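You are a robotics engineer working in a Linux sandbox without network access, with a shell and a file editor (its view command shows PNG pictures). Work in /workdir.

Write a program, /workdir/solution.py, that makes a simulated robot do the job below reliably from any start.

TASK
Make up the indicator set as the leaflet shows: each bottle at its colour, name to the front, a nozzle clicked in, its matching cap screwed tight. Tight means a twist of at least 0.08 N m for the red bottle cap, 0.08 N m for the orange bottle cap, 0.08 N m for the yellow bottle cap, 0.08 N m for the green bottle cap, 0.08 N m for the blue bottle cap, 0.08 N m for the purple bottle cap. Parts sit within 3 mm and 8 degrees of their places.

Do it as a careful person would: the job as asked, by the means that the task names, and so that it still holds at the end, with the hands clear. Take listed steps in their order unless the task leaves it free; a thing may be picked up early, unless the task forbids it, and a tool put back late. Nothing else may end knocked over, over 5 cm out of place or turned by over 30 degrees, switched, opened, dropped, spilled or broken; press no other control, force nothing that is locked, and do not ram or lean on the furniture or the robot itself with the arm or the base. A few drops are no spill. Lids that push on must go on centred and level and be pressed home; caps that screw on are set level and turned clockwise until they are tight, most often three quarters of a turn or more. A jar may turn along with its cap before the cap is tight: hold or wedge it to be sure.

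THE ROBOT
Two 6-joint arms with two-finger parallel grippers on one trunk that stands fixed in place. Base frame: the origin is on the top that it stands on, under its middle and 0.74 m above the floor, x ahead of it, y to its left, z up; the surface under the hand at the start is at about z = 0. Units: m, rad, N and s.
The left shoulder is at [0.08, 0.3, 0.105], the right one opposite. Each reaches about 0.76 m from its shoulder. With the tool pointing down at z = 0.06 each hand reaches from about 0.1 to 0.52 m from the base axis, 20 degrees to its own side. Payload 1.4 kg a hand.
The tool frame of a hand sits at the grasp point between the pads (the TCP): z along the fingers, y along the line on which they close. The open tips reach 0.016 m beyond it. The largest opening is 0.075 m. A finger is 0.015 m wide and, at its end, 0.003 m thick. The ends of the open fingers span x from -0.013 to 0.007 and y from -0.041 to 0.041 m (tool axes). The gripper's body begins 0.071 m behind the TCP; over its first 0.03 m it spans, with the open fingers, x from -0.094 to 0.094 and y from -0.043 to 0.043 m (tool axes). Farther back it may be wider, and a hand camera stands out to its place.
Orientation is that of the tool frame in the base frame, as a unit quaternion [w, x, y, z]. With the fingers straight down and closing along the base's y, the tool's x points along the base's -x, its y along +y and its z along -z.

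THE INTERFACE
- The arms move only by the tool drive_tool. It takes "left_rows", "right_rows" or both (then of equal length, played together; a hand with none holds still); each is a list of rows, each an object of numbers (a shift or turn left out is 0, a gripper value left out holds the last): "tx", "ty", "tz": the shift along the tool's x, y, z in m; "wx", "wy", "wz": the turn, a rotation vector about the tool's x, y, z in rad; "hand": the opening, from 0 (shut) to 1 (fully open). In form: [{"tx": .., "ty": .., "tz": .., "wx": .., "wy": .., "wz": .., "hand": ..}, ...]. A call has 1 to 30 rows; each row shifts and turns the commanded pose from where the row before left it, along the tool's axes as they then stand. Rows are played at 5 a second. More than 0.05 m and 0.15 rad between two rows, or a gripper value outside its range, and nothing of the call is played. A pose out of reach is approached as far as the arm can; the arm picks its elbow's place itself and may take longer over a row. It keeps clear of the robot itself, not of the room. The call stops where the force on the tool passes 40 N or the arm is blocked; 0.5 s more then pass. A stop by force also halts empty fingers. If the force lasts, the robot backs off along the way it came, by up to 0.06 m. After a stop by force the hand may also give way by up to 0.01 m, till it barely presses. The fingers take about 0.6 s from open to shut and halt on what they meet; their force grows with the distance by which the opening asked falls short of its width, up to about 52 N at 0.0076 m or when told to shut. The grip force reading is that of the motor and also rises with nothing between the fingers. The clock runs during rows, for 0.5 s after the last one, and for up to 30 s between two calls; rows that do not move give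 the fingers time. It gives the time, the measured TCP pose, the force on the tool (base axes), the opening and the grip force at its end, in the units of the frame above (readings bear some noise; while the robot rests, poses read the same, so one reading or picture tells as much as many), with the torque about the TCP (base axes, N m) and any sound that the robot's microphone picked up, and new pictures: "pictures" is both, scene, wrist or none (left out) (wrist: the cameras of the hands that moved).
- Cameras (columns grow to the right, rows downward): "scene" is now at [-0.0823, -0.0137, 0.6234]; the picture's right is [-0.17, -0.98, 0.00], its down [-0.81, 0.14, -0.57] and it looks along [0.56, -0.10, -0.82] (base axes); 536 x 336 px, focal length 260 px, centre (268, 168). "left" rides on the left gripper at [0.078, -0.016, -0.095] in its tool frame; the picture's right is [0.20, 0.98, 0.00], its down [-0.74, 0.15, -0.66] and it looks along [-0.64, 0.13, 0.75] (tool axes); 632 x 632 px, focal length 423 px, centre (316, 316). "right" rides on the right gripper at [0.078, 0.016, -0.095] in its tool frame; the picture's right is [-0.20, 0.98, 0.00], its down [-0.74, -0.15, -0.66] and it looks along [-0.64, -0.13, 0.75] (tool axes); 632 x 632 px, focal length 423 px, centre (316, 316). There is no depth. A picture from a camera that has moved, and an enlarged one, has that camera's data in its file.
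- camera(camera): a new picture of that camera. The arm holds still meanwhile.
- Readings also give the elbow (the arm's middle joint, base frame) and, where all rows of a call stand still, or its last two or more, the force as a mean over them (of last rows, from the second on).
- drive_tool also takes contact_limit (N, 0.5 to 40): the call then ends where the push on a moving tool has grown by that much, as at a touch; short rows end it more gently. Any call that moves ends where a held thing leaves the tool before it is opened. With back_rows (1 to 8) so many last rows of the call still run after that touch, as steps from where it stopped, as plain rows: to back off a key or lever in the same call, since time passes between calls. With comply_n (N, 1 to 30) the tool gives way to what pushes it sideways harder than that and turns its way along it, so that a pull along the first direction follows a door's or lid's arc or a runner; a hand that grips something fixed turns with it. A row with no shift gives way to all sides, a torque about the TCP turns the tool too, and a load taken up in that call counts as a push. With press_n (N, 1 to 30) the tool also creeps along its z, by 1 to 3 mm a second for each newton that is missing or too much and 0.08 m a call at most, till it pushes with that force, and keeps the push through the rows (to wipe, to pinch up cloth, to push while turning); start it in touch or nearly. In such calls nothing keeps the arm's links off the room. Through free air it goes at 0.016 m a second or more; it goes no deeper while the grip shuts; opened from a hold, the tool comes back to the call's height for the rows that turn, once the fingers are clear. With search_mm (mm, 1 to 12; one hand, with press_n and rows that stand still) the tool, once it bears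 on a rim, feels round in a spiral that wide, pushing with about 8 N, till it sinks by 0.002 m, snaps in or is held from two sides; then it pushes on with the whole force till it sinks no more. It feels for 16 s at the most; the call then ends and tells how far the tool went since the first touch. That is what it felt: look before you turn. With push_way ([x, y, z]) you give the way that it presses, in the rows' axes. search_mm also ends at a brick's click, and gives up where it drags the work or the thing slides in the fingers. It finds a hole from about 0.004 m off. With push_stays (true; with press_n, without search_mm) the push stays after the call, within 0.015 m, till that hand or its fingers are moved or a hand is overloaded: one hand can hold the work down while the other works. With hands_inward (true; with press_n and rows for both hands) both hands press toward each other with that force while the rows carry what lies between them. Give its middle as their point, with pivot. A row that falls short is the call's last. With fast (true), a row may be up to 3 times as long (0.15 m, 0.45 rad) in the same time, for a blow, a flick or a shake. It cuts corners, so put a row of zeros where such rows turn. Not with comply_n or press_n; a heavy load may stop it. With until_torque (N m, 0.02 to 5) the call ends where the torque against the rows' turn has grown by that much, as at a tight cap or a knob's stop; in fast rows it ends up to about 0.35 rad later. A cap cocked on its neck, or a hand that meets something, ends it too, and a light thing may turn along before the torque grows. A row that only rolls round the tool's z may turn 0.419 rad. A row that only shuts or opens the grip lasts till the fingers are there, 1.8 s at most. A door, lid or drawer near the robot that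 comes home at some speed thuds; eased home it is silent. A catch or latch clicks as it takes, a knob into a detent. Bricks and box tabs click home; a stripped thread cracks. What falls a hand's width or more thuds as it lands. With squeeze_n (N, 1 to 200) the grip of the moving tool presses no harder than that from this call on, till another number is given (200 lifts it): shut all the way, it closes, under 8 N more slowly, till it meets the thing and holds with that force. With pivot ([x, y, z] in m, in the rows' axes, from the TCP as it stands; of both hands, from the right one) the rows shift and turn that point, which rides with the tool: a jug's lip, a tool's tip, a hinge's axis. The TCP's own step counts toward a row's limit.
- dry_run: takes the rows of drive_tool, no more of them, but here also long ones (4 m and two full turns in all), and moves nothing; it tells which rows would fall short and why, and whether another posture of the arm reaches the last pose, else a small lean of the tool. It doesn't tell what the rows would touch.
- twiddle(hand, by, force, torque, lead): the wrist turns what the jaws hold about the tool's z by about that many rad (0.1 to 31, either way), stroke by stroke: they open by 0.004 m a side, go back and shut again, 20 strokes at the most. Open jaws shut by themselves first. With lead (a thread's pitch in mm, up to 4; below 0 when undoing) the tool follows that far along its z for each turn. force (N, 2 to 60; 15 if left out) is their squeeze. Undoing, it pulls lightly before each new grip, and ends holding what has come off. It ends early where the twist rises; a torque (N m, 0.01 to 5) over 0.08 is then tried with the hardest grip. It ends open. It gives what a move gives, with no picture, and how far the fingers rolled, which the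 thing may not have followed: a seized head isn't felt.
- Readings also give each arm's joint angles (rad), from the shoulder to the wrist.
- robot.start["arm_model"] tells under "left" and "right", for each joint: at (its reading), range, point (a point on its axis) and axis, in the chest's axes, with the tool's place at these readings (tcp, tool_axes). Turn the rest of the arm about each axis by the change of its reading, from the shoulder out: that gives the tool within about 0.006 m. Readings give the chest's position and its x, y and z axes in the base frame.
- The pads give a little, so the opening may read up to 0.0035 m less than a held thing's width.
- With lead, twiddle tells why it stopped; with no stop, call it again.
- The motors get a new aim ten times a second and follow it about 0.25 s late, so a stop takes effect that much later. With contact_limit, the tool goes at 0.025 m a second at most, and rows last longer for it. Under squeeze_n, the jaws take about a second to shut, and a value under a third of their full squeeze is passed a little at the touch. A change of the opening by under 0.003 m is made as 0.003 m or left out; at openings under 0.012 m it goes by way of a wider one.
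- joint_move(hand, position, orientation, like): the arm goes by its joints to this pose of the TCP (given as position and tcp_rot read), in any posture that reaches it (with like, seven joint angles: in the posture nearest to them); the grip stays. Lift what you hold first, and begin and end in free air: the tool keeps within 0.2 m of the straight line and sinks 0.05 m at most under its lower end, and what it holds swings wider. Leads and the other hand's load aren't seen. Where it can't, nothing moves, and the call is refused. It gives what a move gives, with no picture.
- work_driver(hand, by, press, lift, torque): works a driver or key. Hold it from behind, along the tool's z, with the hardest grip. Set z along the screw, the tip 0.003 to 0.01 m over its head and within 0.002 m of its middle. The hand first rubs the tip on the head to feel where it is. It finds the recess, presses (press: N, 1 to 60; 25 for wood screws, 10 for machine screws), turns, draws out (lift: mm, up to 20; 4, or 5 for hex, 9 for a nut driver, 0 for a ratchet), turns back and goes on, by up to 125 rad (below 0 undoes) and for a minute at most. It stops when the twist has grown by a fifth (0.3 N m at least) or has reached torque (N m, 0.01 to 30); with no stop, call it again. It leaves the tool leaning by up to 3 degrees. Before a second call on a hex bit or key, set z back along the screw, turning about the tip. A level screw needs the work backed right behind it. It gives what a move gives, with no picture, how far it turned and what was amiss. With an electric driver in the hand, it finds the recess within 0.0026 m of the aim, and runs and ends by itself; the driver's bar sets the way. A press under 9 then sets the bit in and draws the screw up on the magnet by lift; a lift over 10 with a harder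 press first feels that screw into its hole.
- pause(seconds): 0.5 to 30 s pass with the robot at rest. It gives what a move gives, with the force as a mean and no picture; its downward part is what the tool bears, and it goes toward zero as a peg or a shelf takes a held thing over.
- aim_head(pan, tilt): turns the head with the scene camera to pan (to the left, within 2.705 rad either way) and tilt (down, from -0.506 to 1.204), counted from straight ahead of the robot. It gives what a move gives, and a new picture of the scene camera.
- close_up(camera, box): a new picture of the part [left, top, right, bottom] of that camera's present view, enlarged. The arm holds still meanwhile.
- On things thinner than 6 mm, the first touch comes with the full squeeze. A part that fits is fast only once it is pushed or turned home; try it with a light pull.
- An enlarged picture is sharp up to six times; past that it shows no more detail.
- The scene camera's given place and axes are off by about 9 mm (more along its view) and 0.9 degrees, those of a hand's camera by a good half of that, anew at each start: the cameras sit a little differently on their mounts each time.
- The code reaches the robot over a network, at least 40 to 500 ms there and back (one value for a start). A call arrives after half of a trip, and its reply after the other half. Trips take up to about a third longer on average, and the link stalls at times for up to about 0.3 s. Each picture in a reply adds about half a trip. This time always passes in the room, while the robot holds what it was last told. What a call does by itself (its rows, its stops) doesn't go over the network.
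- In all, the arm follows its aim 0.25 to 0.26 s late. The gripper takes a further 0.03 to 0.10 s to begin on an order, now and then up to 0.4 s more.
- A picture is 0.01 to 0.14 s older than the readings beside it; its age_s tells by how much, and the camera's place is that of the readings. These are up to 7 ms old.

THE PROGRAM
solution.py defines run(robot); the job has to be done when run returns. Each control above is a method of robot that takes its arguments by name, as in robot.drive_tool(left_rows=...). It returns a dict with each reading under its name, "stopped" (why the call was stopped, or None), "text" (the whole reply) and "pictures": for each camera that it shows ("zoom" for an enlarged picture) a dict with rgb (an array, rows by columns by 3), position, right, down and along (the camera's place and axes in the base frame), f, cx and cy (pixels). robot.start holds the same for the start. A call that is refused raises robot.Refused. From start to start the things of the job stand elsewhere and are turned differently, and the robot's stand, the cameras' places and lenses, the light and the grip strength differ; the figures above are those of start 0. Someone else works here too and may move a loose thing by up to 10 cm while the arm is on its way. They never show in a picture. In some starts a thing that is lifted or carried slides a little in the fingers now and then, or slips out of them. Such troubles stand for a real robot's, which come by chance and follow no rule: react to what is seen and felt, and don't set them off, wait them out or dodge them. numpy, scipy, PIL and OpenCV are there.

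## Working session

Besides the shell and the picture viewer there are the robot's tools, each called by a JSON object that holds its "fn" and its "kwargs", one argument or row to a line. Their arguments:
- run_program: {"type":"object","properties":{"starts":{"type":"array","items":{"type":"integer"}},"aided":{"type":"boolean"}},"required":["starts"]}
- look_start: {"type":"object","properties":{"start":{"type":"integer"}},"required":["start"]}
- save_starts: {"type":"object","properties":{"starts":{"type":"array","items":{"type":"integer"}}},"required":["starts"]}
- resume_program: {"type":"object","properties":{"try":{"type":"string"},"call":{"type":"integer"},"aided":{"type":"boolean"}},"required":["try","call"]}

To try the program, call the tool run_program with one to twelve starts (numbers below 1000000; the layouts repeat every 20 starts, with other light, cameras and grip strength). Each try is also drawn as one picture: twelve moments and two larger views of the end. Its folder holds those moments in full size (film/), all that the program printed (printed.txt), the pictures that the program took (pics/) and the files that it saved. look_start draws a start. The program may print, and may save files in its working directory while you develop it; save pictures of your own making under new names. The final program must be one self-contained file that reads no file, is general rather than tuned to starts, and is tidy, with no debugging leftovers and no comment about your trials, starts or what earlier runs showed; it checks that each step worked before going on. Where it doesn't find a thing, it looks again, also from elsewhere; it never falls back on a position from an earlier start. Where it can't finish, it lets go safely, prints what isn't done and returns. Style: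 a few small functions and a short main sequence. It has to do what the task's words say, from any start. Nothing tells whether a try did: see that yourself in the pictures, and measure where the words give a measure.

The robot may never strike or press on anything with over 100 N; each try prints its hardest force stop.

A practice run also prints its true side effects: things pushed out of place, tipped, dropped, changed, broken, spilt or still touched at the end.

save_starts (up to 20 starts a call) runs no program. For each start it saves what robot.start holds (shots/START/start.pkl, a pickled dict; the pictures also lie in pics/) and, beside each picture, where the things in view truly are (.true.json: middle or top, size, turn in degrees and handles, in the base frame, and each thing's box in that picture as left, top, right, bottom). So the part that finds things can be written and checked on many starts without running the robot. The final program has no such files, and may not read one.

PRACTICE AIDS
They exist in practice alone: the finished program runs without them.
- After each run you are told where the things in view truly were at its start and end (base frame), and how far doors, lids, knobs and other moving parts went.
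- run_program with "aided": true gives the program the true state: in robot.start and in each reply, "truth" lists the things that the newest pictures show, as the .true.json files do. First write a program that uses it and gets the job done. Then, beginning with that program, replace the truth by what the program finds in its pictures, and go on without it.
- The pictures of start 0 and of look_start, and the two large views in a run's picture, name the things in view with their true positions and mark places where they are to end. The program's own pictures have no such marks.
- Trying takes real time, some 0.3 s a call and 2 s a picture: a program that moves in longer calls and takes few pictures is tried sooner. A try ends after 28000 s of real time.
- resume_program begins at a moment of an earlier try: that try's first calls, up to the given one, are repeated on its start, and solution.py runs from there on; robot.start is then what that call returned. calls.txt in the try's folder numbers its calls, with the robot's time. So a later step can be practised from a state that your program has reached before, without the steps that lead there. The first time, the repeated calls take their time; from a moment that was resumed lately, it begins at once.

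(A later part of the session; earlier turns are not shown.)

```bash
cd /workdir && cat src/h_carry.py
```

```text
# ---------------------------------------------------------------- picking and carrying

# The point of the pads (tool frame) that meets a part, and the part's height there.
PAD = {"bottle": (-0.004, 0, 0.006), "nozzle": (0, 0, 0.013), "cap": (0, 0, 0.009)}
GRIP_HEIGHT = {"bottle": 0.043, "nozzle": 0.0128, "cap": 0.013}
SQUEEZE = {"bottle": 25, "nozzle": 35, "cap": 30, "block": 15}
SPARE = 0.016  # how much wider than a part the fingers open
UP = shift(z=0.06)
SLANTS = np.unique(np.outer([-1, 1], [0, 10, 20, 30, 40, 50, 55, 60, 75, 90, 110, 135]))


def pinches(kind, most):
    """Tool poses with the pads at the origin, slanted by up to so many degrees about the line on which they close."""
    return turn(1, SLANTS[abs(SLANTS) <= most] * DEG) @ DOWN @ shift(*-np.array(PAD[kind]))


def grips(kind, most=135):
    """Tool poses in a part's frame."""
    sides = shift(z=GRIP_HEIGHT[kind]) @ turn(2, np.arange(4 if kind == "bottle" else 1) * np.pi / 2)
    return (sides[:, None] @ pinches(kind, most if kind == "cap" else min(most, 110))).reshape(-1, 4, 4)


def best_tools(arm, part, poses, choices, margin=0.0025):
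    """For each pose of a part and each grip, the least effort and its tool pose; round parts may be spun."""
    spins = turn(2, np.arange(1 if part.kind == "bottle" else 24) * 15 * DEG)
    tools = poses[:, None, None] @ (spins @ choices[:, None])
    opening, obstacles = WIDTH[part.kind] + SPARE, arm.bench.obstacles(arm, part)
    costs = arm.effort(tools, opening, obstacles, margin)
    fine = np.isfinite(costs)
    costs[fine] += 0.5 * arm.effort(UP @ tools[fine], opening, obstacles, 3 * margin)
    if is_sunk(poses[0]):  # a slanted wrist gives way under a push; a camera on the rack's near side sees the most
        slant = np.pi - lean(tools)
        costs += np.where(slant < 33 * DEG, 2 * slant ** 2, np.inf)
        costs += 0.2 * tools[..., :3, 0] @ arm.bench.rack.pose[:3, 0]
    best = costs.argmin(-1)[..., None]
    return np.take_along_axis(costs, best, -1)[..., 0], np.take_along_axis(tools, best[..., None, None], 2)[:, :, 0]


def free_spots(bench, part, goal, laid, count=16):
    """Poses on clear stretches of the table, on a part's way to its goal, in which it can be stood or laid."""
    points = np.array([(x, y, 0.01, MM) for x in np.arange(0.1, 0.47, 0.03) for y in np.arange(-0.45, 0.46, 0.03)])
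    gaps = clearance(points[:, None], bench.obstacles(None, part), 0.09, table=False)
    detour = sum(np.linalg.norm(points[:, :2] - at(T)[:2], axis=1) for T in (part.pose, goal))
    cost, poses = np.where(gaps > 0.045, detour - 3 * gaps, np.inf), []
    turns = turn(2, np.arange(0, 360, 30) * DEG)
    attitudes = list(turns if part.kind == "bottle" else turns[:1])
    if laid:  # with the same face up
        roll = np.round(heading(part.pose[2] * [-1, 1, 0, 0]) / (np.pi / 2)) * np.pi / 2
        attitudes += list(turns @ lying(part.kind, 0, 0, 0) @ turn(2, roll))
    if laid and part.kind != "bottle":
        attitudes += list(shift(z=0.002) @ turns @ turn(1, 15 * DEG))
    for _ in range(count):
        if np.isfinite(cost.min()):
            x, y = points[cost.argmin(), :2]
            cost[np.linalg.norm(points[:, :2] - [x, y], axis=1) < 0.055] = np.inf
            poses += list(shift(x, y) @ attitudes)
    return np.array(poses)


def at_rest(T):
    """How parts that are let go at T come to rest: one with a lean rocks back onto its foot."""
    return np.where(standing(T)[..., None, None], shift(T[..., 0, 3], T[..., 1, 3]) @ turn(2, heading(T[..., 0])), T)


@dataclass
class Plan:
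    cost: float
    arm: Arm
    tool: np.ndarray  # where to grip
    spot: np.ndarray = None  # where to put the part down for another grip, if it cannot go straight to its goal


def plan_carry(bench, part, goal, detours=True):
    """The first leg of the easiest way to get a part to its goal."""
    def offers(poses):
        """Costs and tool poses, by arm, pose and grip."""
        return map(np.array, zip(*(best_tools(arm, part, poses, grips(part.kind)) for arm in bench.arms)))

    (start, tools), (end, _) = offers(part.pose[None]), offers(goal[None])
    onward, spots = end, []
    if detours and (start + end).min() > 3:
        spots = free_spots(bench, part, goal, not standing(part.pose))
        (stops, _), index = offers(spots), np.arange(len(spots))
        restarts = stops[:, np.where(standing(spots), np.maximum.accumulate(index * (lean(spots) < DEG)), index)]
        for _ in range(3):
            remaining = (restarts + onward.min(1, keepdims=True)).min((0, 2))
            onward = np.concatenate([end, stops + 1 + remaining[:, None]], 1)
    total = start + onward
    side, spot, grip = np.unravel_index(total.argmin(), total.shape)
    return Plan(total.min(), bench.arms[side], tools[side, 0, grip], spots[spot - 1] if spot else None)


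def holds(arm, kind):
    return -0.004 < arm.opening - WIDTH[kind] < 0.003


def aim(bench, arm, part, tool, opening):
    """Go above a loose part and look at it afresh. Gives the tool pose that grips it as it now lies."""
    grip = inv(part.pose) @ tool
    arm.travel(arm.joints_for(UP @ tool), opening)
    if part not in bench.observe(arm.look()):
        part.lose()
        raise Failure(f"the {part} is not where it was")
    change, tool = untwist(inv(tool) @ part.pose @ grip), part.pose @ grip
    if np.linalg.norm(change[:3]) > 0.015 or np.linalg.norm(change[3:]) > 20 * DEG \
            or np.isinf(arm.effort(tool[None], opening, bench.obstacles(arm, part), 0)[0]):
        raise Failure(f"the {part} lies otherwise than it seemed")
    return tool


def fingertips(arm, tool):
    """The height of the fingers' lowest corner, with the tool at this pose."""
    return apply(tool, np.vstack([piece.corners for piece in finger_pieces(arm.opening)]))[:, 2].min()


def feel_table(arm, part, tool):
    """Touch the table with the fingers open round a part. That tells the hand's true height, and so how far off the
    part was when the camera saw it from above. Gives the tool pose that grips it."""
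    sight = part.middle() - at(arm.tool @ arm.mount)
    if not arm.slide(shift(z=-0.035) @ tool, 0.025, contact_limit=4)["stopped"]:
        return tool
    error = fingertips(arm, arm.tool)
    if abs(error) > 0.012:
        raise Failure(f"the fingers have met something on their way to the {part}")
    arm.correction = shift(z=-error) @ arm.correction
    change = shift(*(sight[:2] * error / sight[2]))
    part.pose = change @ part.pose
    return change @ tool


def close_in(arm, part, tool):
    """Go down from above until the open fingers are round a part, and shut them. Gives the tool pose aimed at."""
    arm.settle(UP @ tool, 0.003)
    if part.kind == "nozzle" and not standing(part.pose):  # the fingertips have to get well under its middle
        tool = shift(z=min(part.middle()[2] - 0.0065 - fingertips(arm, tool), 0)) @ tool
    height, obstacles = fingertips(arm, tool), arm.bench.obstacles(arm, part)
    if height < 0.012 and arm.gaps(arm.joints_for(shift(z=-height) @ tool)[None], arm.opening, obstacles)[0] > 0:
        tool = feel_table(arm, part, tool)
    elif arm.slide(tool, 0.025, contact_limit=8)["stopped"] and arm.tool[2, 3] > tool[2, 3] + 0.005:
        raise Failure(f"the fingers have met something on their way to the {part}")
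    arm.settle(tool, 0.001)
    if apart(arm.tool, tool) > (0.004 if part.kind == "nozzle" else 0.008):
        raise Failure(f"the fingers cannot get to the {part}")
    arm.rest(opening=0, squeeze_n=SQUEEZE[part.kind])
    return tool


def release(arm):
    """Open the fingers and draw them straight up."""
    arm.load = None
    arm.rest(opening=arm.opening + SPARE)
    arm.slide(UP @ arm.tool, 0.08)


def pick(bench, arm, part, tool):
    """Grip a loose part and lift it."""
    tool = close_in(arm, part, aim(bench, arm, part, tool, WIDTH[part.kind] + SPARE))
    if not holds(arm, part.kind):
        part.lose()
        raise Failure(f"the grip on the {part} has missed")
    arm.load, arm.hold = part, shift(*at(inv(tool) @ arm.tool) * -np.array([1, 0, 1])) @ inv(tool) @ part.pose
    arm.slide(UP @ tool, 0.06)


def ways_out(bench, part, count=8):
    """Shifts over the table after which a part is easier to grip, each with its half way, and their costs."""
    bearing, length = np.reshape(np.meshgrid(np.arange(0, 360, 15) * DEG, [0.03, 0.06, 0.09]), (2, -1))
    ways = np.array([shift(k * length * np.cos(bearing), k * length * np.sin(bearing), MM) for k in (0.2, 0.6, 1)])
    balls = balls_at(np.concatenate([np.eye(4)[None], *ways]) @ part.pose, np.array(PART_BALLS[part.kind]) * MM)
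    gaps = clearance(balls, bench.obstacles(None, part), 0.06, table=False)
    now, gaps = gaps[0], gaps[1:].reshape(3, -1)
    efforts = [best_tools(arm, part, ways[-1] @ part.pose, grips(part.kind))[0].min(1) for arm in bench.arms]
    costs = np.minimum(np.min(efforts, 0), 5) - 30 * gaps[-1] + 5 * length + 300 * np.maximum(now - gaps, 0).max(0)
    best = np.argsort(costs)[:count]
    return ways[1:, best], costs[best]


def draw_clear(bench, part):
    """Pinch a part that lies too near to something else, any way round, and draw it into the open."""
    corners, bearings, offers = np.vstack(part.bodies()), np.arange(0, 360, 15) * DEG, []
    ways, worth = ways_out(bench, part)
    heights = np.array([0, max(corners[:, 2].max() - 0.007 - part.middle()[2], 0)])
    for arm, frame in itertools.product(bench.arms, shift(*part.middle()) @ turn(2, bearings)):
        across = apply(inv(frame), corners)[:, 1]
        opening, obstacles = np.ptp(across) + SPARE / 2, bench.obstacles(arm, part)
        pads = frame @ shift(0, across.min() + np.ptp(across) / 2, heights)
        tools = (pads[:, None] @ pinches(part.kind, 50)).reshape(-1, 4, 4)
        costs = arm.effort(np.array([tools, UP @ tools]), opening, obstacles, MM).sum(0) + 2 * worth[:, None]
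        if np.isfinite(costs.min()):
            costs += arm.effort(ways[:, :, None] @ tools, opening, obstacles, MM).mean(0)
        way, tool = np.unravel_index(costs.argmin(), costs.shape)
        offers.append((costs.min() if opening < OPEN else np.inf, arm, tools[tool], opening, ways[-1, way]))
    cost, arm, tool, opening, way = min(offers, key=lambda offer: offer[0])
    if np.isinf(cost):
        raise NoWay(f"the {part} cannot be gripped where it is")
    close_in(arm, part, aim(bench, arm, part, tool, opening))
    if part.kind == "bottle" and abs(part.pose[2, :2]).min() > 0.5:  # on an edge; let go askew, it tips onto a face
        way = way @ part.pose @ turn(2, 18 * DEG) @ inv(part.pose)
    arm.slide(way @ arm.tool, 0.025, contact_limit=8)
    release(arm)
    part.pose = way @ part.pose
    part.lose()


def way_for_block(bench, part, riders):
    """The shift of the block that gives most room to a part right beside it; None if there is no call for one."""
    block, points = bench.block, box(np.linspace(-20, 20, 5), np.linspace(-135, 135, 28), [8])
    bearing, length = np.reshape(np.meshgrid(np.arange(0, 360, 15) * DEG, [0.02, 0.037]), (2, -1))
    ways = np.c_[length * np.cos(bearing), length * np.sin(bearing), 0 * length] - bench.block_shift
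    balls = balls_at(shift(*np.multiply.outer(ways, np.linspace(0, 1, 4)).swapaxes(0, 1)) @ block.pose,
                     np.insert(points, 3, 0, axis=1))
    others = [(kind, pose) for kind, pose in bench.obstacles(None, part) if all(pose is not t.pose for t in riders)]
    room = clearance(balls, [(part.kind, part.pose)], 0.05, table=False)
    rest = clearance(balls, others, 0.02, table=False)
    gain = room[:, -1] - room[:, 0] - 3 * sum(gaps[:, 0] - gaps.min(1) for gaps in (room, rest))
    if room[0, 0] < 0.015 and gain.max() > 0.008:
        return shift(*ways[gain.argmax()])


def slide_block(bench, part):
    """Slide the block a little along the table if it is in the way of a part. Whether it has been tried."""
    block = bench.block
    riders = [thing for thing in bench.loose() if thing.pose is not None and BLOCK_TOP in bench.tops(thing.middle())]
    if block.pose is None or part in riders or np.vstack(part.bodies())[:, 2].min() > 0.004:
        return False
    way = way_for_block(bench, part, riders)
    if way is None:
        return False
    tools = (block.pose @ shift(0, np.arange(-2, 3) * HOLE_PITCH, 0.02))[:, None] @ turn(2, np.array([-90, 90]) * DEG)
    tools = (tools.reshape(-1, 1, 4, 4) @ turn(1, np.array([-20, 0, 20]) * DEG) @ DOWN).reshape(-1, 4, 4)
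    costs = np.array([arm.effort(np.array([UP @ tools, tools, way @ tools]), 0.06, bench.obstacles(arm, block), MM)
                      for arm in bench.arms]).sum(1) + 3 * apart(tools, block.pose)
    side, best = np.unravel_index(costs.argmin(), costs.shape)
    if np.isinf(costs.min()):
        return False
    arm = bench.arms[side]
    arm.travel(arm.joints_for(UP @ tools[best]), 0.06)
    arm.look()
    close_in(arm, block, tools[best])
    before = arm.tool
    if abs(arm.opening - 0.039) < 0.004:
        arm.slide(way @ before, 0.025, contact_limit=10)
    moved = (at(arm.tool) - at(before)) * [1, 1, 0]
    release(arm)
    bench.block_shift += moved
    for thing in riders:
        thing.pose, thing.sharpness = shift(*moved) @ thing.pose, 0
    bench.observe(arm.look())
    return True


def measure_hold(arm, view):
    """Find how the part sits in the fingers; it may have slid or swung."""
    part, tool = arm.load, arm.tool
    pieces = shape("nozzle", "shaded") if part.kind == "nozzle" else part.pieces()
    pads = tool @ shift(*PAD[part.kind])
    best = Fit(None, -1, 0)
    for slides, swings in [([0], [0]), (np.arange(-9, 13, 3), np.arange(-24, 25, 6))]:
        poses = [shift(z=-slide * MM) @ pads @ turn(1, swing * DEG) @ inv(pads) @ part.pose
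                 for slide in slides for swing in swings]
        T, _ = search(pieces, poses, view, 0, 0.002)
        found = fit(pieces, T, [view], spread_in(pads, T, [1.5, 0.5, 2.5], [1, 4, 1]), 3 * MM)
        if found.score > best.score + 0.15:
            best = found
        if best.score > 0.75:
            break
    if best.score > 0.6:
        part.pose, arm.hold = best.pose, inv(tool) @ best.pose


def bring(arm, goal):
    """Carry the part to above its goal. Gives the view from there, and the goal, spun to suit the arm."""
    part = arm.load
    for _ in range(3):
        hold = arm.hold
        costs, tools = best_tools(arm, part, goal[None], inv(hold)[None], MM)
        if np.isinf(costs[0, 0]):
            raise NoWay(f"the {part} cannot be taken to its place as it is held")
        arm.travel(arm.joints_for(UP @ tools[0, 0]))
        view = arm.look()
        if part.kind != "nozzle" or lean(hold) > 145 * DEG:  # held askew, its outline tells too little
            measure_hold(arm, view)
        if lean(inv(hold) @ arm.hold) < 6 * DEG:
            break
    return view, tools[0, 0] @ hold


def lower(arm, goal, height, tolerance):
    """Line the held part up this high over its goal, and lower it until it touches."""
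    T = goal @ inv(arm.hold)
    arm.settle(shift(z=arm.tool[2, 3] - T[2, 3]) @ T, 0.003)
    if not arm.slide(shift(z=height + MM) @ T, 0.025, contact_limit=5)["stopped"]:
        arm.settle(shift(z=height) @ T, tolerance)
        arm.slide(shift(z=-0.006) @ T, 0.015, contact_limit=5)


def put_down(bench, arm, spot, slack=0.008):
    part = arm.load
    view, spot = bring(arm, spot)
    bench.observe(view)
    lower(arm, spot, 0.008, 0.003)
    if part.pose[2, 3] > spot[2, 3] + slack:
        raise Failure(f"the {part} cannot be got down to the table")
    release(arm)
    part.pose, part.sharpness = at_rest(shift(*(at(part.pose) - at(spot)) * [1, 1, 0]) @ spot), 0


def back_off(arm, outward):
    """Raise a hand over the bottles, and move it this far away from its own shoulder."""
    if arm.shut and not arm.load:
        arm.rest(opening=arm.opening + SPARE)
    if arm.tool[2, 3] < CRUISE + 0.04 or outward:
        away = outward * unit((at(arm.tool) - at(arm_base(arm.side)))[:2])
        arm.slide(shift(*away, max(CRUISE + 0.05 - arm.tool[2, 3], 0)) @ arm.tool, 0.06)


def set_aside(bench, arm, tilt):
    """Put the held part down on the nearest clear spot, tilted by this much more if it must be."""
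    part = arm.load
    spots = shift(z=abs(tilt) * 0.02) @ free_spots(bench, part, part.pose, True, 30) @ turn(1, tilt)
    costs, _ = best_tools(arm, part, spots, inv(arm.hold)[None])
    put_down(bench, arm, spots[(costs[:, 0] + 4 * apart(spots, arm.tool) + 2 * lean(spots)).argmin()], 0.02)


def recover(bench):
    """After a step that has failed: get the hands clear, and put down what they hold."""
    for arm in bench.arms:
        for outward, tilt in ((0, 0), (0.02, 0), (0.02, 0.3), (0.04, -0.3), (0.02, 0.6), (0.02, -0.6)):
            with suppress(Failure):
                back_off(arm, outward)
                if arm.load:
                    set_aside(bench, arm, tilt)
                break
        if arm.load:
            raise Failure(f"the {arm.load} cannot be put down")


def read_name(bench, bottle):
    """Look round a bottle until it is known which face bears its name."""
    for _ in range(5):
        if bottle.pose is None or bottle.faces[0] > 0.3 or (bottle.faces[1:] < -0.3).all():
            return
        normals = -(bottle.pose @ turn(2, np.flatnonzero(bottle.faces > -0.3) * np.pi / 2))[:, :3, 0]
        bench.observe(look_at(bench, bottle.middle(), lambda eyes: 3 * ramp(eyes @ normals.T, 0.2, 0.45).sum(1)))


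def fetch(bench, part, goal):
    """Get a part into a hand that can take it to its goal, by way of the table if need be. Gives that arm."""
    for _ in range(7):
        survey(bench)
        if part.kind == "bottle":
            read_name(bench, part)
        if part.pose is None:
            raise Failure(f"the {part} is not to be found")
        if slide_block(bench, part):
            continue
        plan = plan_carry(bench, part, goal)
        if np.isinf(plan.cost):
            draw_clear(bench, part)
            continue
        pick(bench, plan.arm, part, plan.tool)
        if plan.spot is None:
            return plan.arm
        put_down(bench, plan.arm, plan.spot)
    raise Failure(f"the {part} cannot be got to its place")
```

```bash
cd /workdir && cat src/i_steps.py src/z_main.py
```

```text
# ---------------------------------------------------------------- the leaflet's steps

# How far above its final place a part meets the rim that it has to enter, and below what height it is surely in.
ENTRY = {"bottle": RACK_TOP - SOCKET_FLOOR, "nozzle": STEM, "cap": 0.012}
INSIDE = {"bottle": 0.005, "nozzle": -STEM, "cap": 0.0095}
SEATING_FORCE = {"bottle": 8, "nozzle": 25, "cap": 5}
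TWIST, TURN_STEP = 0.2, 7.5 * DEG  # N m on a cap, well over what makes it tight; its turn from row to row


def rise_of(bench, part, view):
    """How far above its place the view shows a part: infinite if it is askew or not there, None if hidden."""
    view, pieces = bench.view_of(part, part.pose, view), part.pieces(True)
    T, _ = search(pieces, shift(z=np.arange(0, 11, 2) * MM) @ part.pose, view, 0, 2 * MM)
    found = fit(pieces, T, [view], spread([0.8, 0.8, 3], [3, 3, 3]), 3 * MM)
    if found.shown > 0.4:
        return (at(found.pose) - at(part.pose))[2] if found.score > 0.45 and lean(found.pose) < 8 * DEG else np.inf


def feel_in(bench, arm, goal, reach):
    """Lower the held part to its place, feeling this far (mm) round for the way in. Whether it has gone in."""
    part, clicks = arm.load, bench.clicks
    lower(arm, goal, ENTRY[part.kind] + 0.005, 0.0009)
    touched = part.pose[2, 3] - goal[2, 3]
    if bench.clicks == clicks and touched > INSIDE[part.kind]:
        found = arm.rest(2, search_mm=reach, **arm.pressing(SEATING_FORCE[part.kind]))["stopped"]
        if part.kind == "nozzle" and not found:  # it may be in the neck all the same, with the bottle swaying along
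            arm.rest(15, **arm.pressing(SEATING_FORCE["nozzle"]))
    return bench.clicks > clicks or -0.008 < part.pose[2, 3] - goal[2, 3] < max(INSIDE[part.kind], touched - 0.003)


def set_in(bench, part, goal):
    """Fetch a part and set it into or onto its place. Gives the arm that has done it."""
    arm = fetch(bench, part, goal)
    for reach in (4, 7, 7):
        _, goal = bring(arm, goal)
        if not holds(arm, part.kind):
            raise Failure(f"the {part} has slid in the fingers")
        if feel_in(bench, arm, goal, reach):
            release(arm)
            part.pose, part.placed = goal, True
            return arm
        arm.slide(UP @ goal @ inv(arm.hold), 0.04)
    raise Failure(f"the {part} does not go into its place")


def take_hold(arm, part, tool):
    """Grip a part at its place in the set."""
    arm.travel(arm.joints_for(UP @ tool), WIDTH[part.kind] + SPARE)
    arm.look()
    close_in(arm, part, tool)
    if not holds(arm, part.kind):
        part.lose()
        raise Failure(f"the {part} is not in its place")


def rack_bottle(bench, i):
    bottle = bench.bottles[i]
    arm = set_in(bench, bottle, bench.place("bottle", i))
    bottle.done = (rise_of(bench, bottle, arm.look()) or 0) < 0.006
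    if not bottle.done:
        bottle.lose()
        raise Failure(f"the {bottle} does not stand in its socket")


def share_out_nozzles(bench):
    """Give each open bottle a nozzle, so that as many as can be go straight from their places."""
    def cost(nozzle, goal):
        if nozzle.pose is None:
            return 20
        return min(plan_carry(bench, nozzle, goal, False).cost, 6) - 9 * (apart(nozzle.pose, goal) < 0.015)

    wanted = [i for i, nozzle in enumerate(bench.nozzles) if not nozzle.placed]
    loose = [bench.nozzles[i] for i in wanted]
    costs = [[cost(nozzle, bench.place("nozzle", i)) - 0.1 * i * nozzle.tries for nozzle in loose] for i in wanted]
    for i, k in zip(wanted, linear_sum_assignment(costs)[1]):
        bench.nozzles[i] = loose[k]


def press_home(bench, nozzle):
    """Push on a nozzle that is in its neck but has not clicked, with a higher grip. Whether it is home."""
    offers = [(arm, *best_tools(arm, nozzle, nozzle.pose[None], grips("nozzle", 20))) for arm in bench.arms]
    arm, costs, tools = min(offers, key=lambda offer: offer[1].min())
    if np.isinf(costs.min()):
        raise NoWay("there is no room to push the nozzle home")
    take_hold(arm, nozzle, shift(z=0.004) @ tools[0, costs.argmin()])
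    clicks = bench.clicks
    arm.rest(2, search_mm=3, **arm.pressing(30))
    release(arm)
    return bench.clicks > clicks or (rise_of(bench, nozzle, arm.look()) or np.inf) < 0.003


def fit_nozzle(bench, i):
    goal, clicks = bench.place("nozzle", i), bench.clicks
    if not bench.nozzles[i].placed:
        survey(bench)
        share_out_nozzles(bench)
    nozzle = bench.nozzles[i]
    if nozzle.pose is None or apart(nozzle.pose, goal) > 0.015:
        set_in(bench, nozzle, goal)
    nozzle.pose, nozzle.placed = goal, True
    nozzle.done = bench.clicks > clicks or press_home(bench, nozzle)
    if not nozzle.done:
        nozzle.lose()
        raise Failure("the nozzle has not clicked in")


def longest_stroke(bench, cap, way):
    """The arm that can turn a cap the farthest in one grip (way 1 is clockwise), and that stroke's tool poses."""
    offers, opening = [], WIDTH["cap"] + SPARE
    for arm, grip in itertools.product(bench.arms, grips("cap", 20)):
        obstacles = bench.obstacles(arm, cap)
        tools = shift(z=2 * MM) @ cap.pose @ turn(2, -way * np.arange(96) * TURN_STEP) @ grip
        costs = arm.effort(tools, opening, obstacles, 0.003)
        costs[joint_room(arm.joints_for(tools)) < 0.1] = np.inf
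        for start in np.flatnonzero(np.isfinite(arm.effort(UP @ tools[:48], opening, obstacles, 0.008))):
            run = list(itertools.takewhile(np.isfinite, costs[start:start + 31]))
            if len(run) > 5:
                gain = len(run) - 6 * np.mean(run) - 3 * apart(arm.tool, cap.pose)
                offers.append((gain, arm, tools[start:start + len(run)]))
    if not offers:
        raise NoWay(f"there is no room to turn the {cap}")
    return max(offers, key=lambda offer: offer[0])[1:]


def stroke(arm, tools):
    """Turn the gripped cap along the tool poses until it resists. Gives the pose reached, and whether it resists."""
    level = shift(z=arm.tool[2, 3] - tools[0, 2, 3])
    reply = arm.drive([arm.reading_for(level @ T) for T in tools[1:]], until_torque=TWIST, **arm.pressing(3))
    reached = np.linalg.norm(tools[:, :3, :3] - arm.tool[:3, :3], axis=(1, 2)).argmin()
    return reached, "torque" in (reply["stopped"] or "")


def turn_cap(bench, cap, angle):
    """Turn a cap clockwise, stroke by stroke, by the angle or until it also resists a fresh grip.
    Gives whether it has resisted, and the view of it afterwards."""
    arm, tools = longest_stroke(bench, cap, np.sign(angle))
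    take_hold(arm, cap, tools[0])
    left, resisted = abs(angle), False
    while True:
        reached, resists = stroke(arm, tools)
        left -= max(reached, 4) * TURN_STEP
        cap.turned += np.sign(angle) * reached * TURN_STEP
        arm.rest(opening=WIDTH["cap"] + SPARE)
        arm.drive([arm.reading_for(T) for T in tools[reached::-1][:30]])
        tight = resisted and resists and reached <= 3
        if tight or left < 0:
            arm.slide(UP @ tools[0], 0.08)
            return tight, arm.look()
        resisted = resists
        arm.settle(tools[0], 0.001)
        arm.rest(opening=0, squeeze_n=SQUEEZE["cap"])


def screw_cap(bench, i):
    cap = bench.caps[i]
    if not cap.placed:
        set_in(bench, cap, bench.place("cap", i))
        cap.turned = 0
    tight, view = turn_cap(bench, cap, 8 * np.pi)
    cap.done = tight and (cap.turned > 3 * np.pi or (rise_of(bench, cap, view) or np.inf) < 0.002)
    if not cap.done and cap.tries % 2:  # it is cocked: undo it, to set it on afresh
        turn_cap(bench, cap, -min(cap.turned, 4 * np.pi) - np.pi / 2)
        cap.lose()
    if not cap.done:
        raise Failure(f"the {cap} has not screwed down")


def check_bottles(bench):
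    """Look the rack over from the head. A bottle that is missing, or faces the wrong way, is to be done again."""
    view = zoom_on(bench, apply(bench.rack.pose, box([-50, 30], [-190, 190], [0, 120])))
    rack = bench.rack.pose
    found = fit(bench.rack.pieces(), rack, [bench.view_of(bench.rack, rack, view)], spread_in(view.pose, rack, 3, 0.3))
    view.pose = rack @ inv(found.pose) @ view.pose
    for bottle, nozzle in zip(bench.bottles, bench.nozzles):
        if not bottle.done or nozzle.placed:
            continue
        if rise_of(bench, bottle, view) == np.inf and not wears(view, bottle.pose, bottle.colour):
            bottle.lose()
        elif read_faces(bench.view_of(bottle, bottle.pose, view), bottle.pose)[0] < -0.5:
            bottle.placed = bottle.done = False
            bottle.weigh_faces([-3, 0, 0, 0])


def work_through(bench, step, parts, bases):
    """Do a step at each colour whose base is ready, trying again where it fails."""
    for part in parts:
        part.searched = False
    for _ in range(5):
        wanted = [i for i in range(6) if bases[i].done and not parts[i].done]
        for i in wanted:
            try:
                step(bench, i)
            except Failure as failure:
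                print(f"Trouble at {COLOURS[i]}: {failure}.")
                parts[i].tries += 1
                for arm in bench.arms:
                    arm.shunned += [arm.q] * bool(arm.tool[2, 3] < 0.17)
                recover(bench)
        if wanted and not all(nozzle.placed for nozzle in bench.nozzles):
            with suppress(Failure):
                check_bottles(bench)


def finish(bench):
    """Let go of what is still held, get the hands clear and tell what is not done."""
    for arm in bench.arms:
        with suppress(Failure):
            if arm.load:
                arm.slide(shift(z=-arm.load.pose[2, 3]) @ arm.tool, 0.025, contact_limit=4)
                release(arm)
        with suppress(Failure):
            arm.park()
    undone = [f"{colour} {part.kind}" for parts in (bench.bottles, bench.nozzles, bench.caps)
              for colour, part in zip(COLOURS, parts) if not part.done]
    print("Not done: " + ", ".join(undone) + "." if undone else "The indicator set is made up.")


def run(robot):
    bench = Bench(robot)
    try:
        get_ready(bench)
        for _ in range(2):
            work_through(bench, rack_bottle, bench.bottles, [bench.rack] * 6)
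            work_through(bench, fit_nozzle, bench.nozzles, bench.bottles)
            work_through(bench, screw_cap, bench.caps, bench.nozzles)
    except Failure as failure:
        print(f"Cannot go on: {failure}.")
    finish(bench)
```

```bash
cd /workdir && rm -rf /tmp/src_old9 && cp -r src /tmp/src_old9 && cat dev/lib.py && echo ---- && cat /tmp/f4.py && echo ---- && cat /tmp/f12.py && echo ---- && cat dev/t_leaf.py && echo ---- && cat dev/ed.py && cat dev/build.sh && ls dev runs
```

```text
import glob,pickle,json,sys,time
for _f in sorted(glob.glob('/workdir/src/[a-y]_*.py')): exec(compile(open(_f).read(),_f,'exec'))
from PIL import Image
sys.path.insert(0,'/workdir/dev')
from mont import mont
np.set_printoptions(precision=4,suppress=True,linewidth=200)
def draw(view,items,crop=None,size=300,tracer=None):
    """items: list of (pieces,T)"""
    pts=[view.project(apply(T,(tracer or outline)(p,T,view).points)) for p,T in items]
    im=(255*(view.rgb/255.)**0.7).astype('u1'); im[(view.open<0.5)&(np.indices(view.open.shape).sum(0)%6==0)]=[0,120,255]
    if crop:
        a=np.vstack(pts[:1]); c=(a.min(0)+a.max(0))/2; h=np.ptp(a,axis=0).max()*0.5*crop; k=size/(2*h)
        im=cv2.warpAffine(im,np.array([[k,0,size/2-k*c[0]],[0,k,size/2-k*c[1]]]),(size,size),flags=cv2.INTER_CUBIC); pts=[(p-c)*k+size/2 for p in pts]
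    for p in pts:
        for u in np.clip(p,-999,9999): cv2.circle(im,tuple((u*16).astype(int)),14,(0,255,255),-1,cv2.LINE_AA,4)
    return im
def truth(s):
    th={}
    for f in glob.glob(f'/workdir/shots/{s}/pics/*.true.json'):
        for t in json.load(open(f))['things']: th[(t['name'],tuple(t['centre']))]=t
    return list(th.values())
def load_views(run):
    d=glob.glob(f'/workdir/runs/{run}*')[0] if run[-1]!='/' else '/workdir/runs/'+run[:-1]; out={}; fs=pic_files(d)
    for r in pickle.load(open(d+'/views.pkl','rb')):
        f=fs.get((r['n'],r['cam']),'')
        if not os.path.exists(f): continue
        v=View(dict(rgb=np.array(Image.open(f).convert('RGB')),f=r['f'],cx=r['centre'][0]+.5,cy=r['centre'][1]+.5),r['pose'])
        v.open=np.unpackbits(r['open'])[:v.open.size].reshape(r['shape']).astype('f4'); v.rec=r; out[r['n']]=v
    return out
def bench_at(v):
    b=Bench.__new__(Bench); ts=[Thing(**{k:copy.copy(x) for k,x in t.items() if k in Thing.__dataclass_fields__}) for t in v.rec['things']]
    b.rack,b.leaflet,b.block=ts[:3]; b.parts=ts[3:]; b.bottles,b.caps,b.nozzles=ts[3:9],ts[9:15],ts[15:]; b.arms=[]; b.things=ts
    return b
import os
def pic_files(d):
    st,rs=pickle.load(open(d+'/replies.pkl','rb')); fs=sorted(glob.glob(d+'/pics/*.png'),key=lambda f:int(f.split('/')[-1].split('_')[0])); out={}
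    for n,_,_,r in [(0,0,0,st)]+rs:
        for c in r['pictures']:
            f=next((f for f in fs if f.endswith(f'_{c}.png') and (n==0)==('/000_' in f)),None)
            if f: fs.remove(f); out[n,c]=f
    return out
def show_fit(view,pieces,T,size=260,crop=1.35,text=''):
    line=outline(pieces,T,view); uv=view.project(apply(T,line.points)); e,ok,hid=find_edges(view,line,T,2.0)
    miss=abs(((uv-e)*line.normals).sum(1))
    c=(uv.min(0)+uv.max(0))/2; h=np.ptp(uv,axis=0).max()*0.5*crop; k=size/(2*h)
    im=(255*(view.rgb/255.)**0.8).astype('u1'); im=cv2.warpAffine(im,np.array([[k,0,size/2-k*c[0]],[0,k,size/2-k*c[1]]]),(size,size),flags=cv2.INTER_CUBIC)
    for u,o,hd,m in zip((uv-c)*k+size/2,ok,hid,miss): cv2.circle(im,tuple((u*16).astype(int)),20,(0,100,255) if hd else (0,255,0) if o and m<1.5 else (255,0,255),-1,cv2.LINE_AA,4)
    cv2.putText(im,text,(2,size-5),0,0.45,(0,0,0),3); cv2.putText(im,text,(2,size-5),0,0.45,(255,255,255),1)
    return im
def layout_run(n): return glob.glob(f'/workdir/runs/01[567]_start{n}')[0]
def layout(n):
    th = {(t['name'], tuple(t['centre'])): t for t in truth(n)}
    st, rs = pickle.load(open(layout_run(n) + '/replies.pkl', 'rb'))
    for r in [st] + [r[3] for r in rs]:
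        for t in r.get('truth', []):
            if not any(k[0] == t['name'] and np.linalg.norm(np.subtract(k[1], t['centre'])) < 0.01 for k in th): th[t['name'], tuple(t['centre'])] = t
    return list(th.values())
----
import sys; sys.path.insert(0,'/workdir/dev')
from fake import *
import fake
def load(run,snap):
    fk=Fake(0); b=restore(fk,f'/workdir/runs/{run}/snap_{snap}.pkl'); fk.bench=b
    return fk,b
fk,b=load('029_start60','screw_cap1')
cap=b.caps[2]; print(P(cap.pose))
orig=Bench.obstacles
class Stop(Exception): pass
def aim_(bench,arm,part,tool,opening): raise Stop(P(tool)+' '+arm.side)
fake.aim=aim_
for dx in (0,-3,-6,-9,-13,-18):
    Bench.obstacles=lambda s,arm,besides=None:[(k,shift(dx*MM)@p if k=='arm foot' else p) for k,p in orig(s,arm,besides)]
    pl=plan_carry(b,cap,b.place('cap',2))
    try: fake._draw(b,cap)
    except (Stop,Failure) as e: d=str(e)
    print(dx,'cost',pl.cost,P(pl.tool),pl.arm.side,'| draw',d)
----
import sys; sys.path.insert(0,'/workdir/dev')
from lib import *
C=pickle.load(open('/tmp/leaf.pkl','rb'))
orig=View.make_feature
def test(name,feat,show=False):
    View.make_feature=lambda s,n: feat(s) if n=='paper' else orig(s,n)
    E=[]; ims=[]
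    for n,pic,hc,rack,bodies,true in C:
        b=Bench.__new__(Bench); b.overview=pic; b.rack=Thing('rack',pose=rack); b.leaflet=Thing('leaflet'); v=View(pic,picture_pose(pic)@hc).without(bodies); b.head_view=lambda p:v
        find_leaflet(b); T=b.leaflet.pose; e=apply(inv(true)@T,np.array([[0,-.21,0],[0,.21,0]]))*1e3
        E.append([e[0,0],e[1,0],e[:,1].mean()]); ims.append((n,v,T))
    E=np.array(E); E-=[-88,-88,0]
    print(name,'median',np.median(E,0).round(1),'p5',np.percentile(E,5,0).round(),'p95',np.percentile(E,95,0).round(),'bad',[(C[i][0],*E[i].round().astype(int).tolist()) for i in np.flatnonzero(abs(E).max(1)>14)],flush=True)
    if show: mont([show_fit(ims[i][1],shape('leaflet'),ims[i][2],300,1.4,str(ims[i][0])) for i in np.argsort(-abs(E).max(1))[:8]],4,300)
close=lambda im: cv2.morphologyEx(im.astype('f4'),cv2.MORPH_CLOSE,np.ones((9,9)))
def sm(v): return np.log(cv2.GaussianBlur(v.rgb,(0,0),0.8)+8)
if __name__=='__main__':
  test('now',lambda v: close(v.feature('light')))
  for k in (0.2,0.1): test(f'warm {k}',lambda v: close(v.feature('light')+(sm(v)[...,0]-sm(v)[...,2])/k))
----
import sys; sys.path.insert(0,'/workdir/dev')
from lib import *
LAY=pickle.load(open('/workdir/dev/layouts.pkl','rb'))
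class R:
    class Refused(Exception): pass
cases=[]
for d in sorted(glob.glob('/workdir/runs/*_start*')):
    try:
        st,_=pickle.load(open(d+'/replies.pkl','rb')); f=glob.glob(d+'/pics/000_scene.png')[0]; st['pictures']['scene']['rgb']=np.array(Image.open(f).convert('RGB'))
        if st['clock']>0: continue
    except Exception: continue
    cases.append((int(d.split('start')[-1]),st))
for d in glob.glob('/workdir/shots/*'): cases.append((int(d.split('/')[-1]),pickle.load(open(d+'/start.pkl','rb'))))
cases=sorted(dict(cases).items()); out=[]
for n,st in cases:
    r=R(); r.start=st; b=Bench(r)
    try: find_rack(b)
    except Exception as e: print(n,'no rack'); continue
    tr=[t for t in LAY[n%20] if t['name']=='leaflet']; sv=pickle.load(open(f'/workdir/dev/lay_{n%20}.pkl','rb')); R0=shift(*sv['off'])@sv['things'][0]['pose']
    if not tr: continue
    true=b.rack.pose@shift(*(np.array(tr[0]['centre'])-at(R0))*[1,1,0])@turn(2,(tr[0]['yaw']+90)*DEG)
    for a in b.arms: a.bench=None
    out.append((n,st['pictures']['scene'],b.head_correction,b.rack.pose,[x for a in b.arms for x in a.bodies()],true))
pickle.dump(out,open('/tmp/leaf.pkl','wb')); print([o[0] for o in out])
----
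def sub(p,a,b):
    p='/workdir/src/'+p; s=open(p).read(); assert s.count(a)==1,(p,a,s.count(a)); open(p,'w').write(s.replace(a,b))
def between(p,a,b,new):
    "replace from the start of a up to the start of b"
    p='/workdir/src/'+p; s=open(p).read(); assert s.count(a)==1,(p,a,s.count(a)); i=s.index(a); j=s.index(b,i+1) if b else len(s); open(p,'w').write(s[:i]+new+s[j:])
#!/bin/sh
# build.sh [experiment file]
cd /workdir; cat src/*.py dev/hooks.py $1 > solution.py; python3 -m py_compile solution.py && wc -l solution.py
dev:
ba0.py
body.py
build.sh
cal0.py
cal1.py
cal2.py
calx.py
col0.py
det.py
det2.py
dims0.py
dims1.py
dims2.py
ed.py
ev.sh
exp1.py
exp10.py
exp11.py
exp12.py
exp13.py
exp14.py
exp2.py
exp3.py
exp4.py
exp5.py
exp6.py
exp7.py
exp8.py
exp9.py
exp_common.py
fake.py
fake2.py
fakeall.sh
fing0.py
fing1.py
holdcheck.py
hooks.py
hts.pkl
hts.py
hv.py
kin.py
lay_0.pkl
lay_1.pkl
lay_10.pkl
lay_11.pkl
lay_12.pkl
lay_13.pkl
lay_14.pkl
lay_15.pkl
lay_16.pkl
lay_17.pkl
lay_18.pkl
lay_19.pkl
lay_2.pkl
lay_3.pkl
lay_4.pkl
lay_5.pkl
lay_6.pkl
lay_7.pkl
lay_8.pkl
lay_9.pkl
layouts.pkl
lg.sh
lib.py
mont.py
mot.py
near.py
neck.py
offs.py
rackfit0.py
racks.pkl
replay.py
scene0.py
scene1.py
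scene2.py
selfc.py
selfc2.py
selfc3.py
selfc4.py
selfc5.py
selfc6.py
stack.py
t_conf.py
t_det.py
t_ins.py
t_leaf.py
t_reg.py
top.py
tx.py
v.py
vf.py
vis0.py

runs:
002_start5
003_start5
004_start5
005_start5
006_start5
007_start5
008_start5
009_start5
010_start5
011_start5
012_start5
013_start5
014_start5
015_start0
015_start1
015_start2
015_start3
016_start10
016_start11
016_start4
016_start5
016_start6
016_start7
016_start8
016_start9
017_start12
017_start13
017_start14
017_start15
017_start16
017_start17
017_start18
017_start19
018_start21
018_start25
019_start21
020_start25
021_start25
022_start21
023_start24
023_start27
024_start27
025_start22
025_start30
025_start36
025_start39
026_start42
026_start44
026_start50
026_start59
027_start12
027_start9
028_start13
028_start6
029_start60
029_start63
029_start65
029_start66
029_start68
029_start71
```

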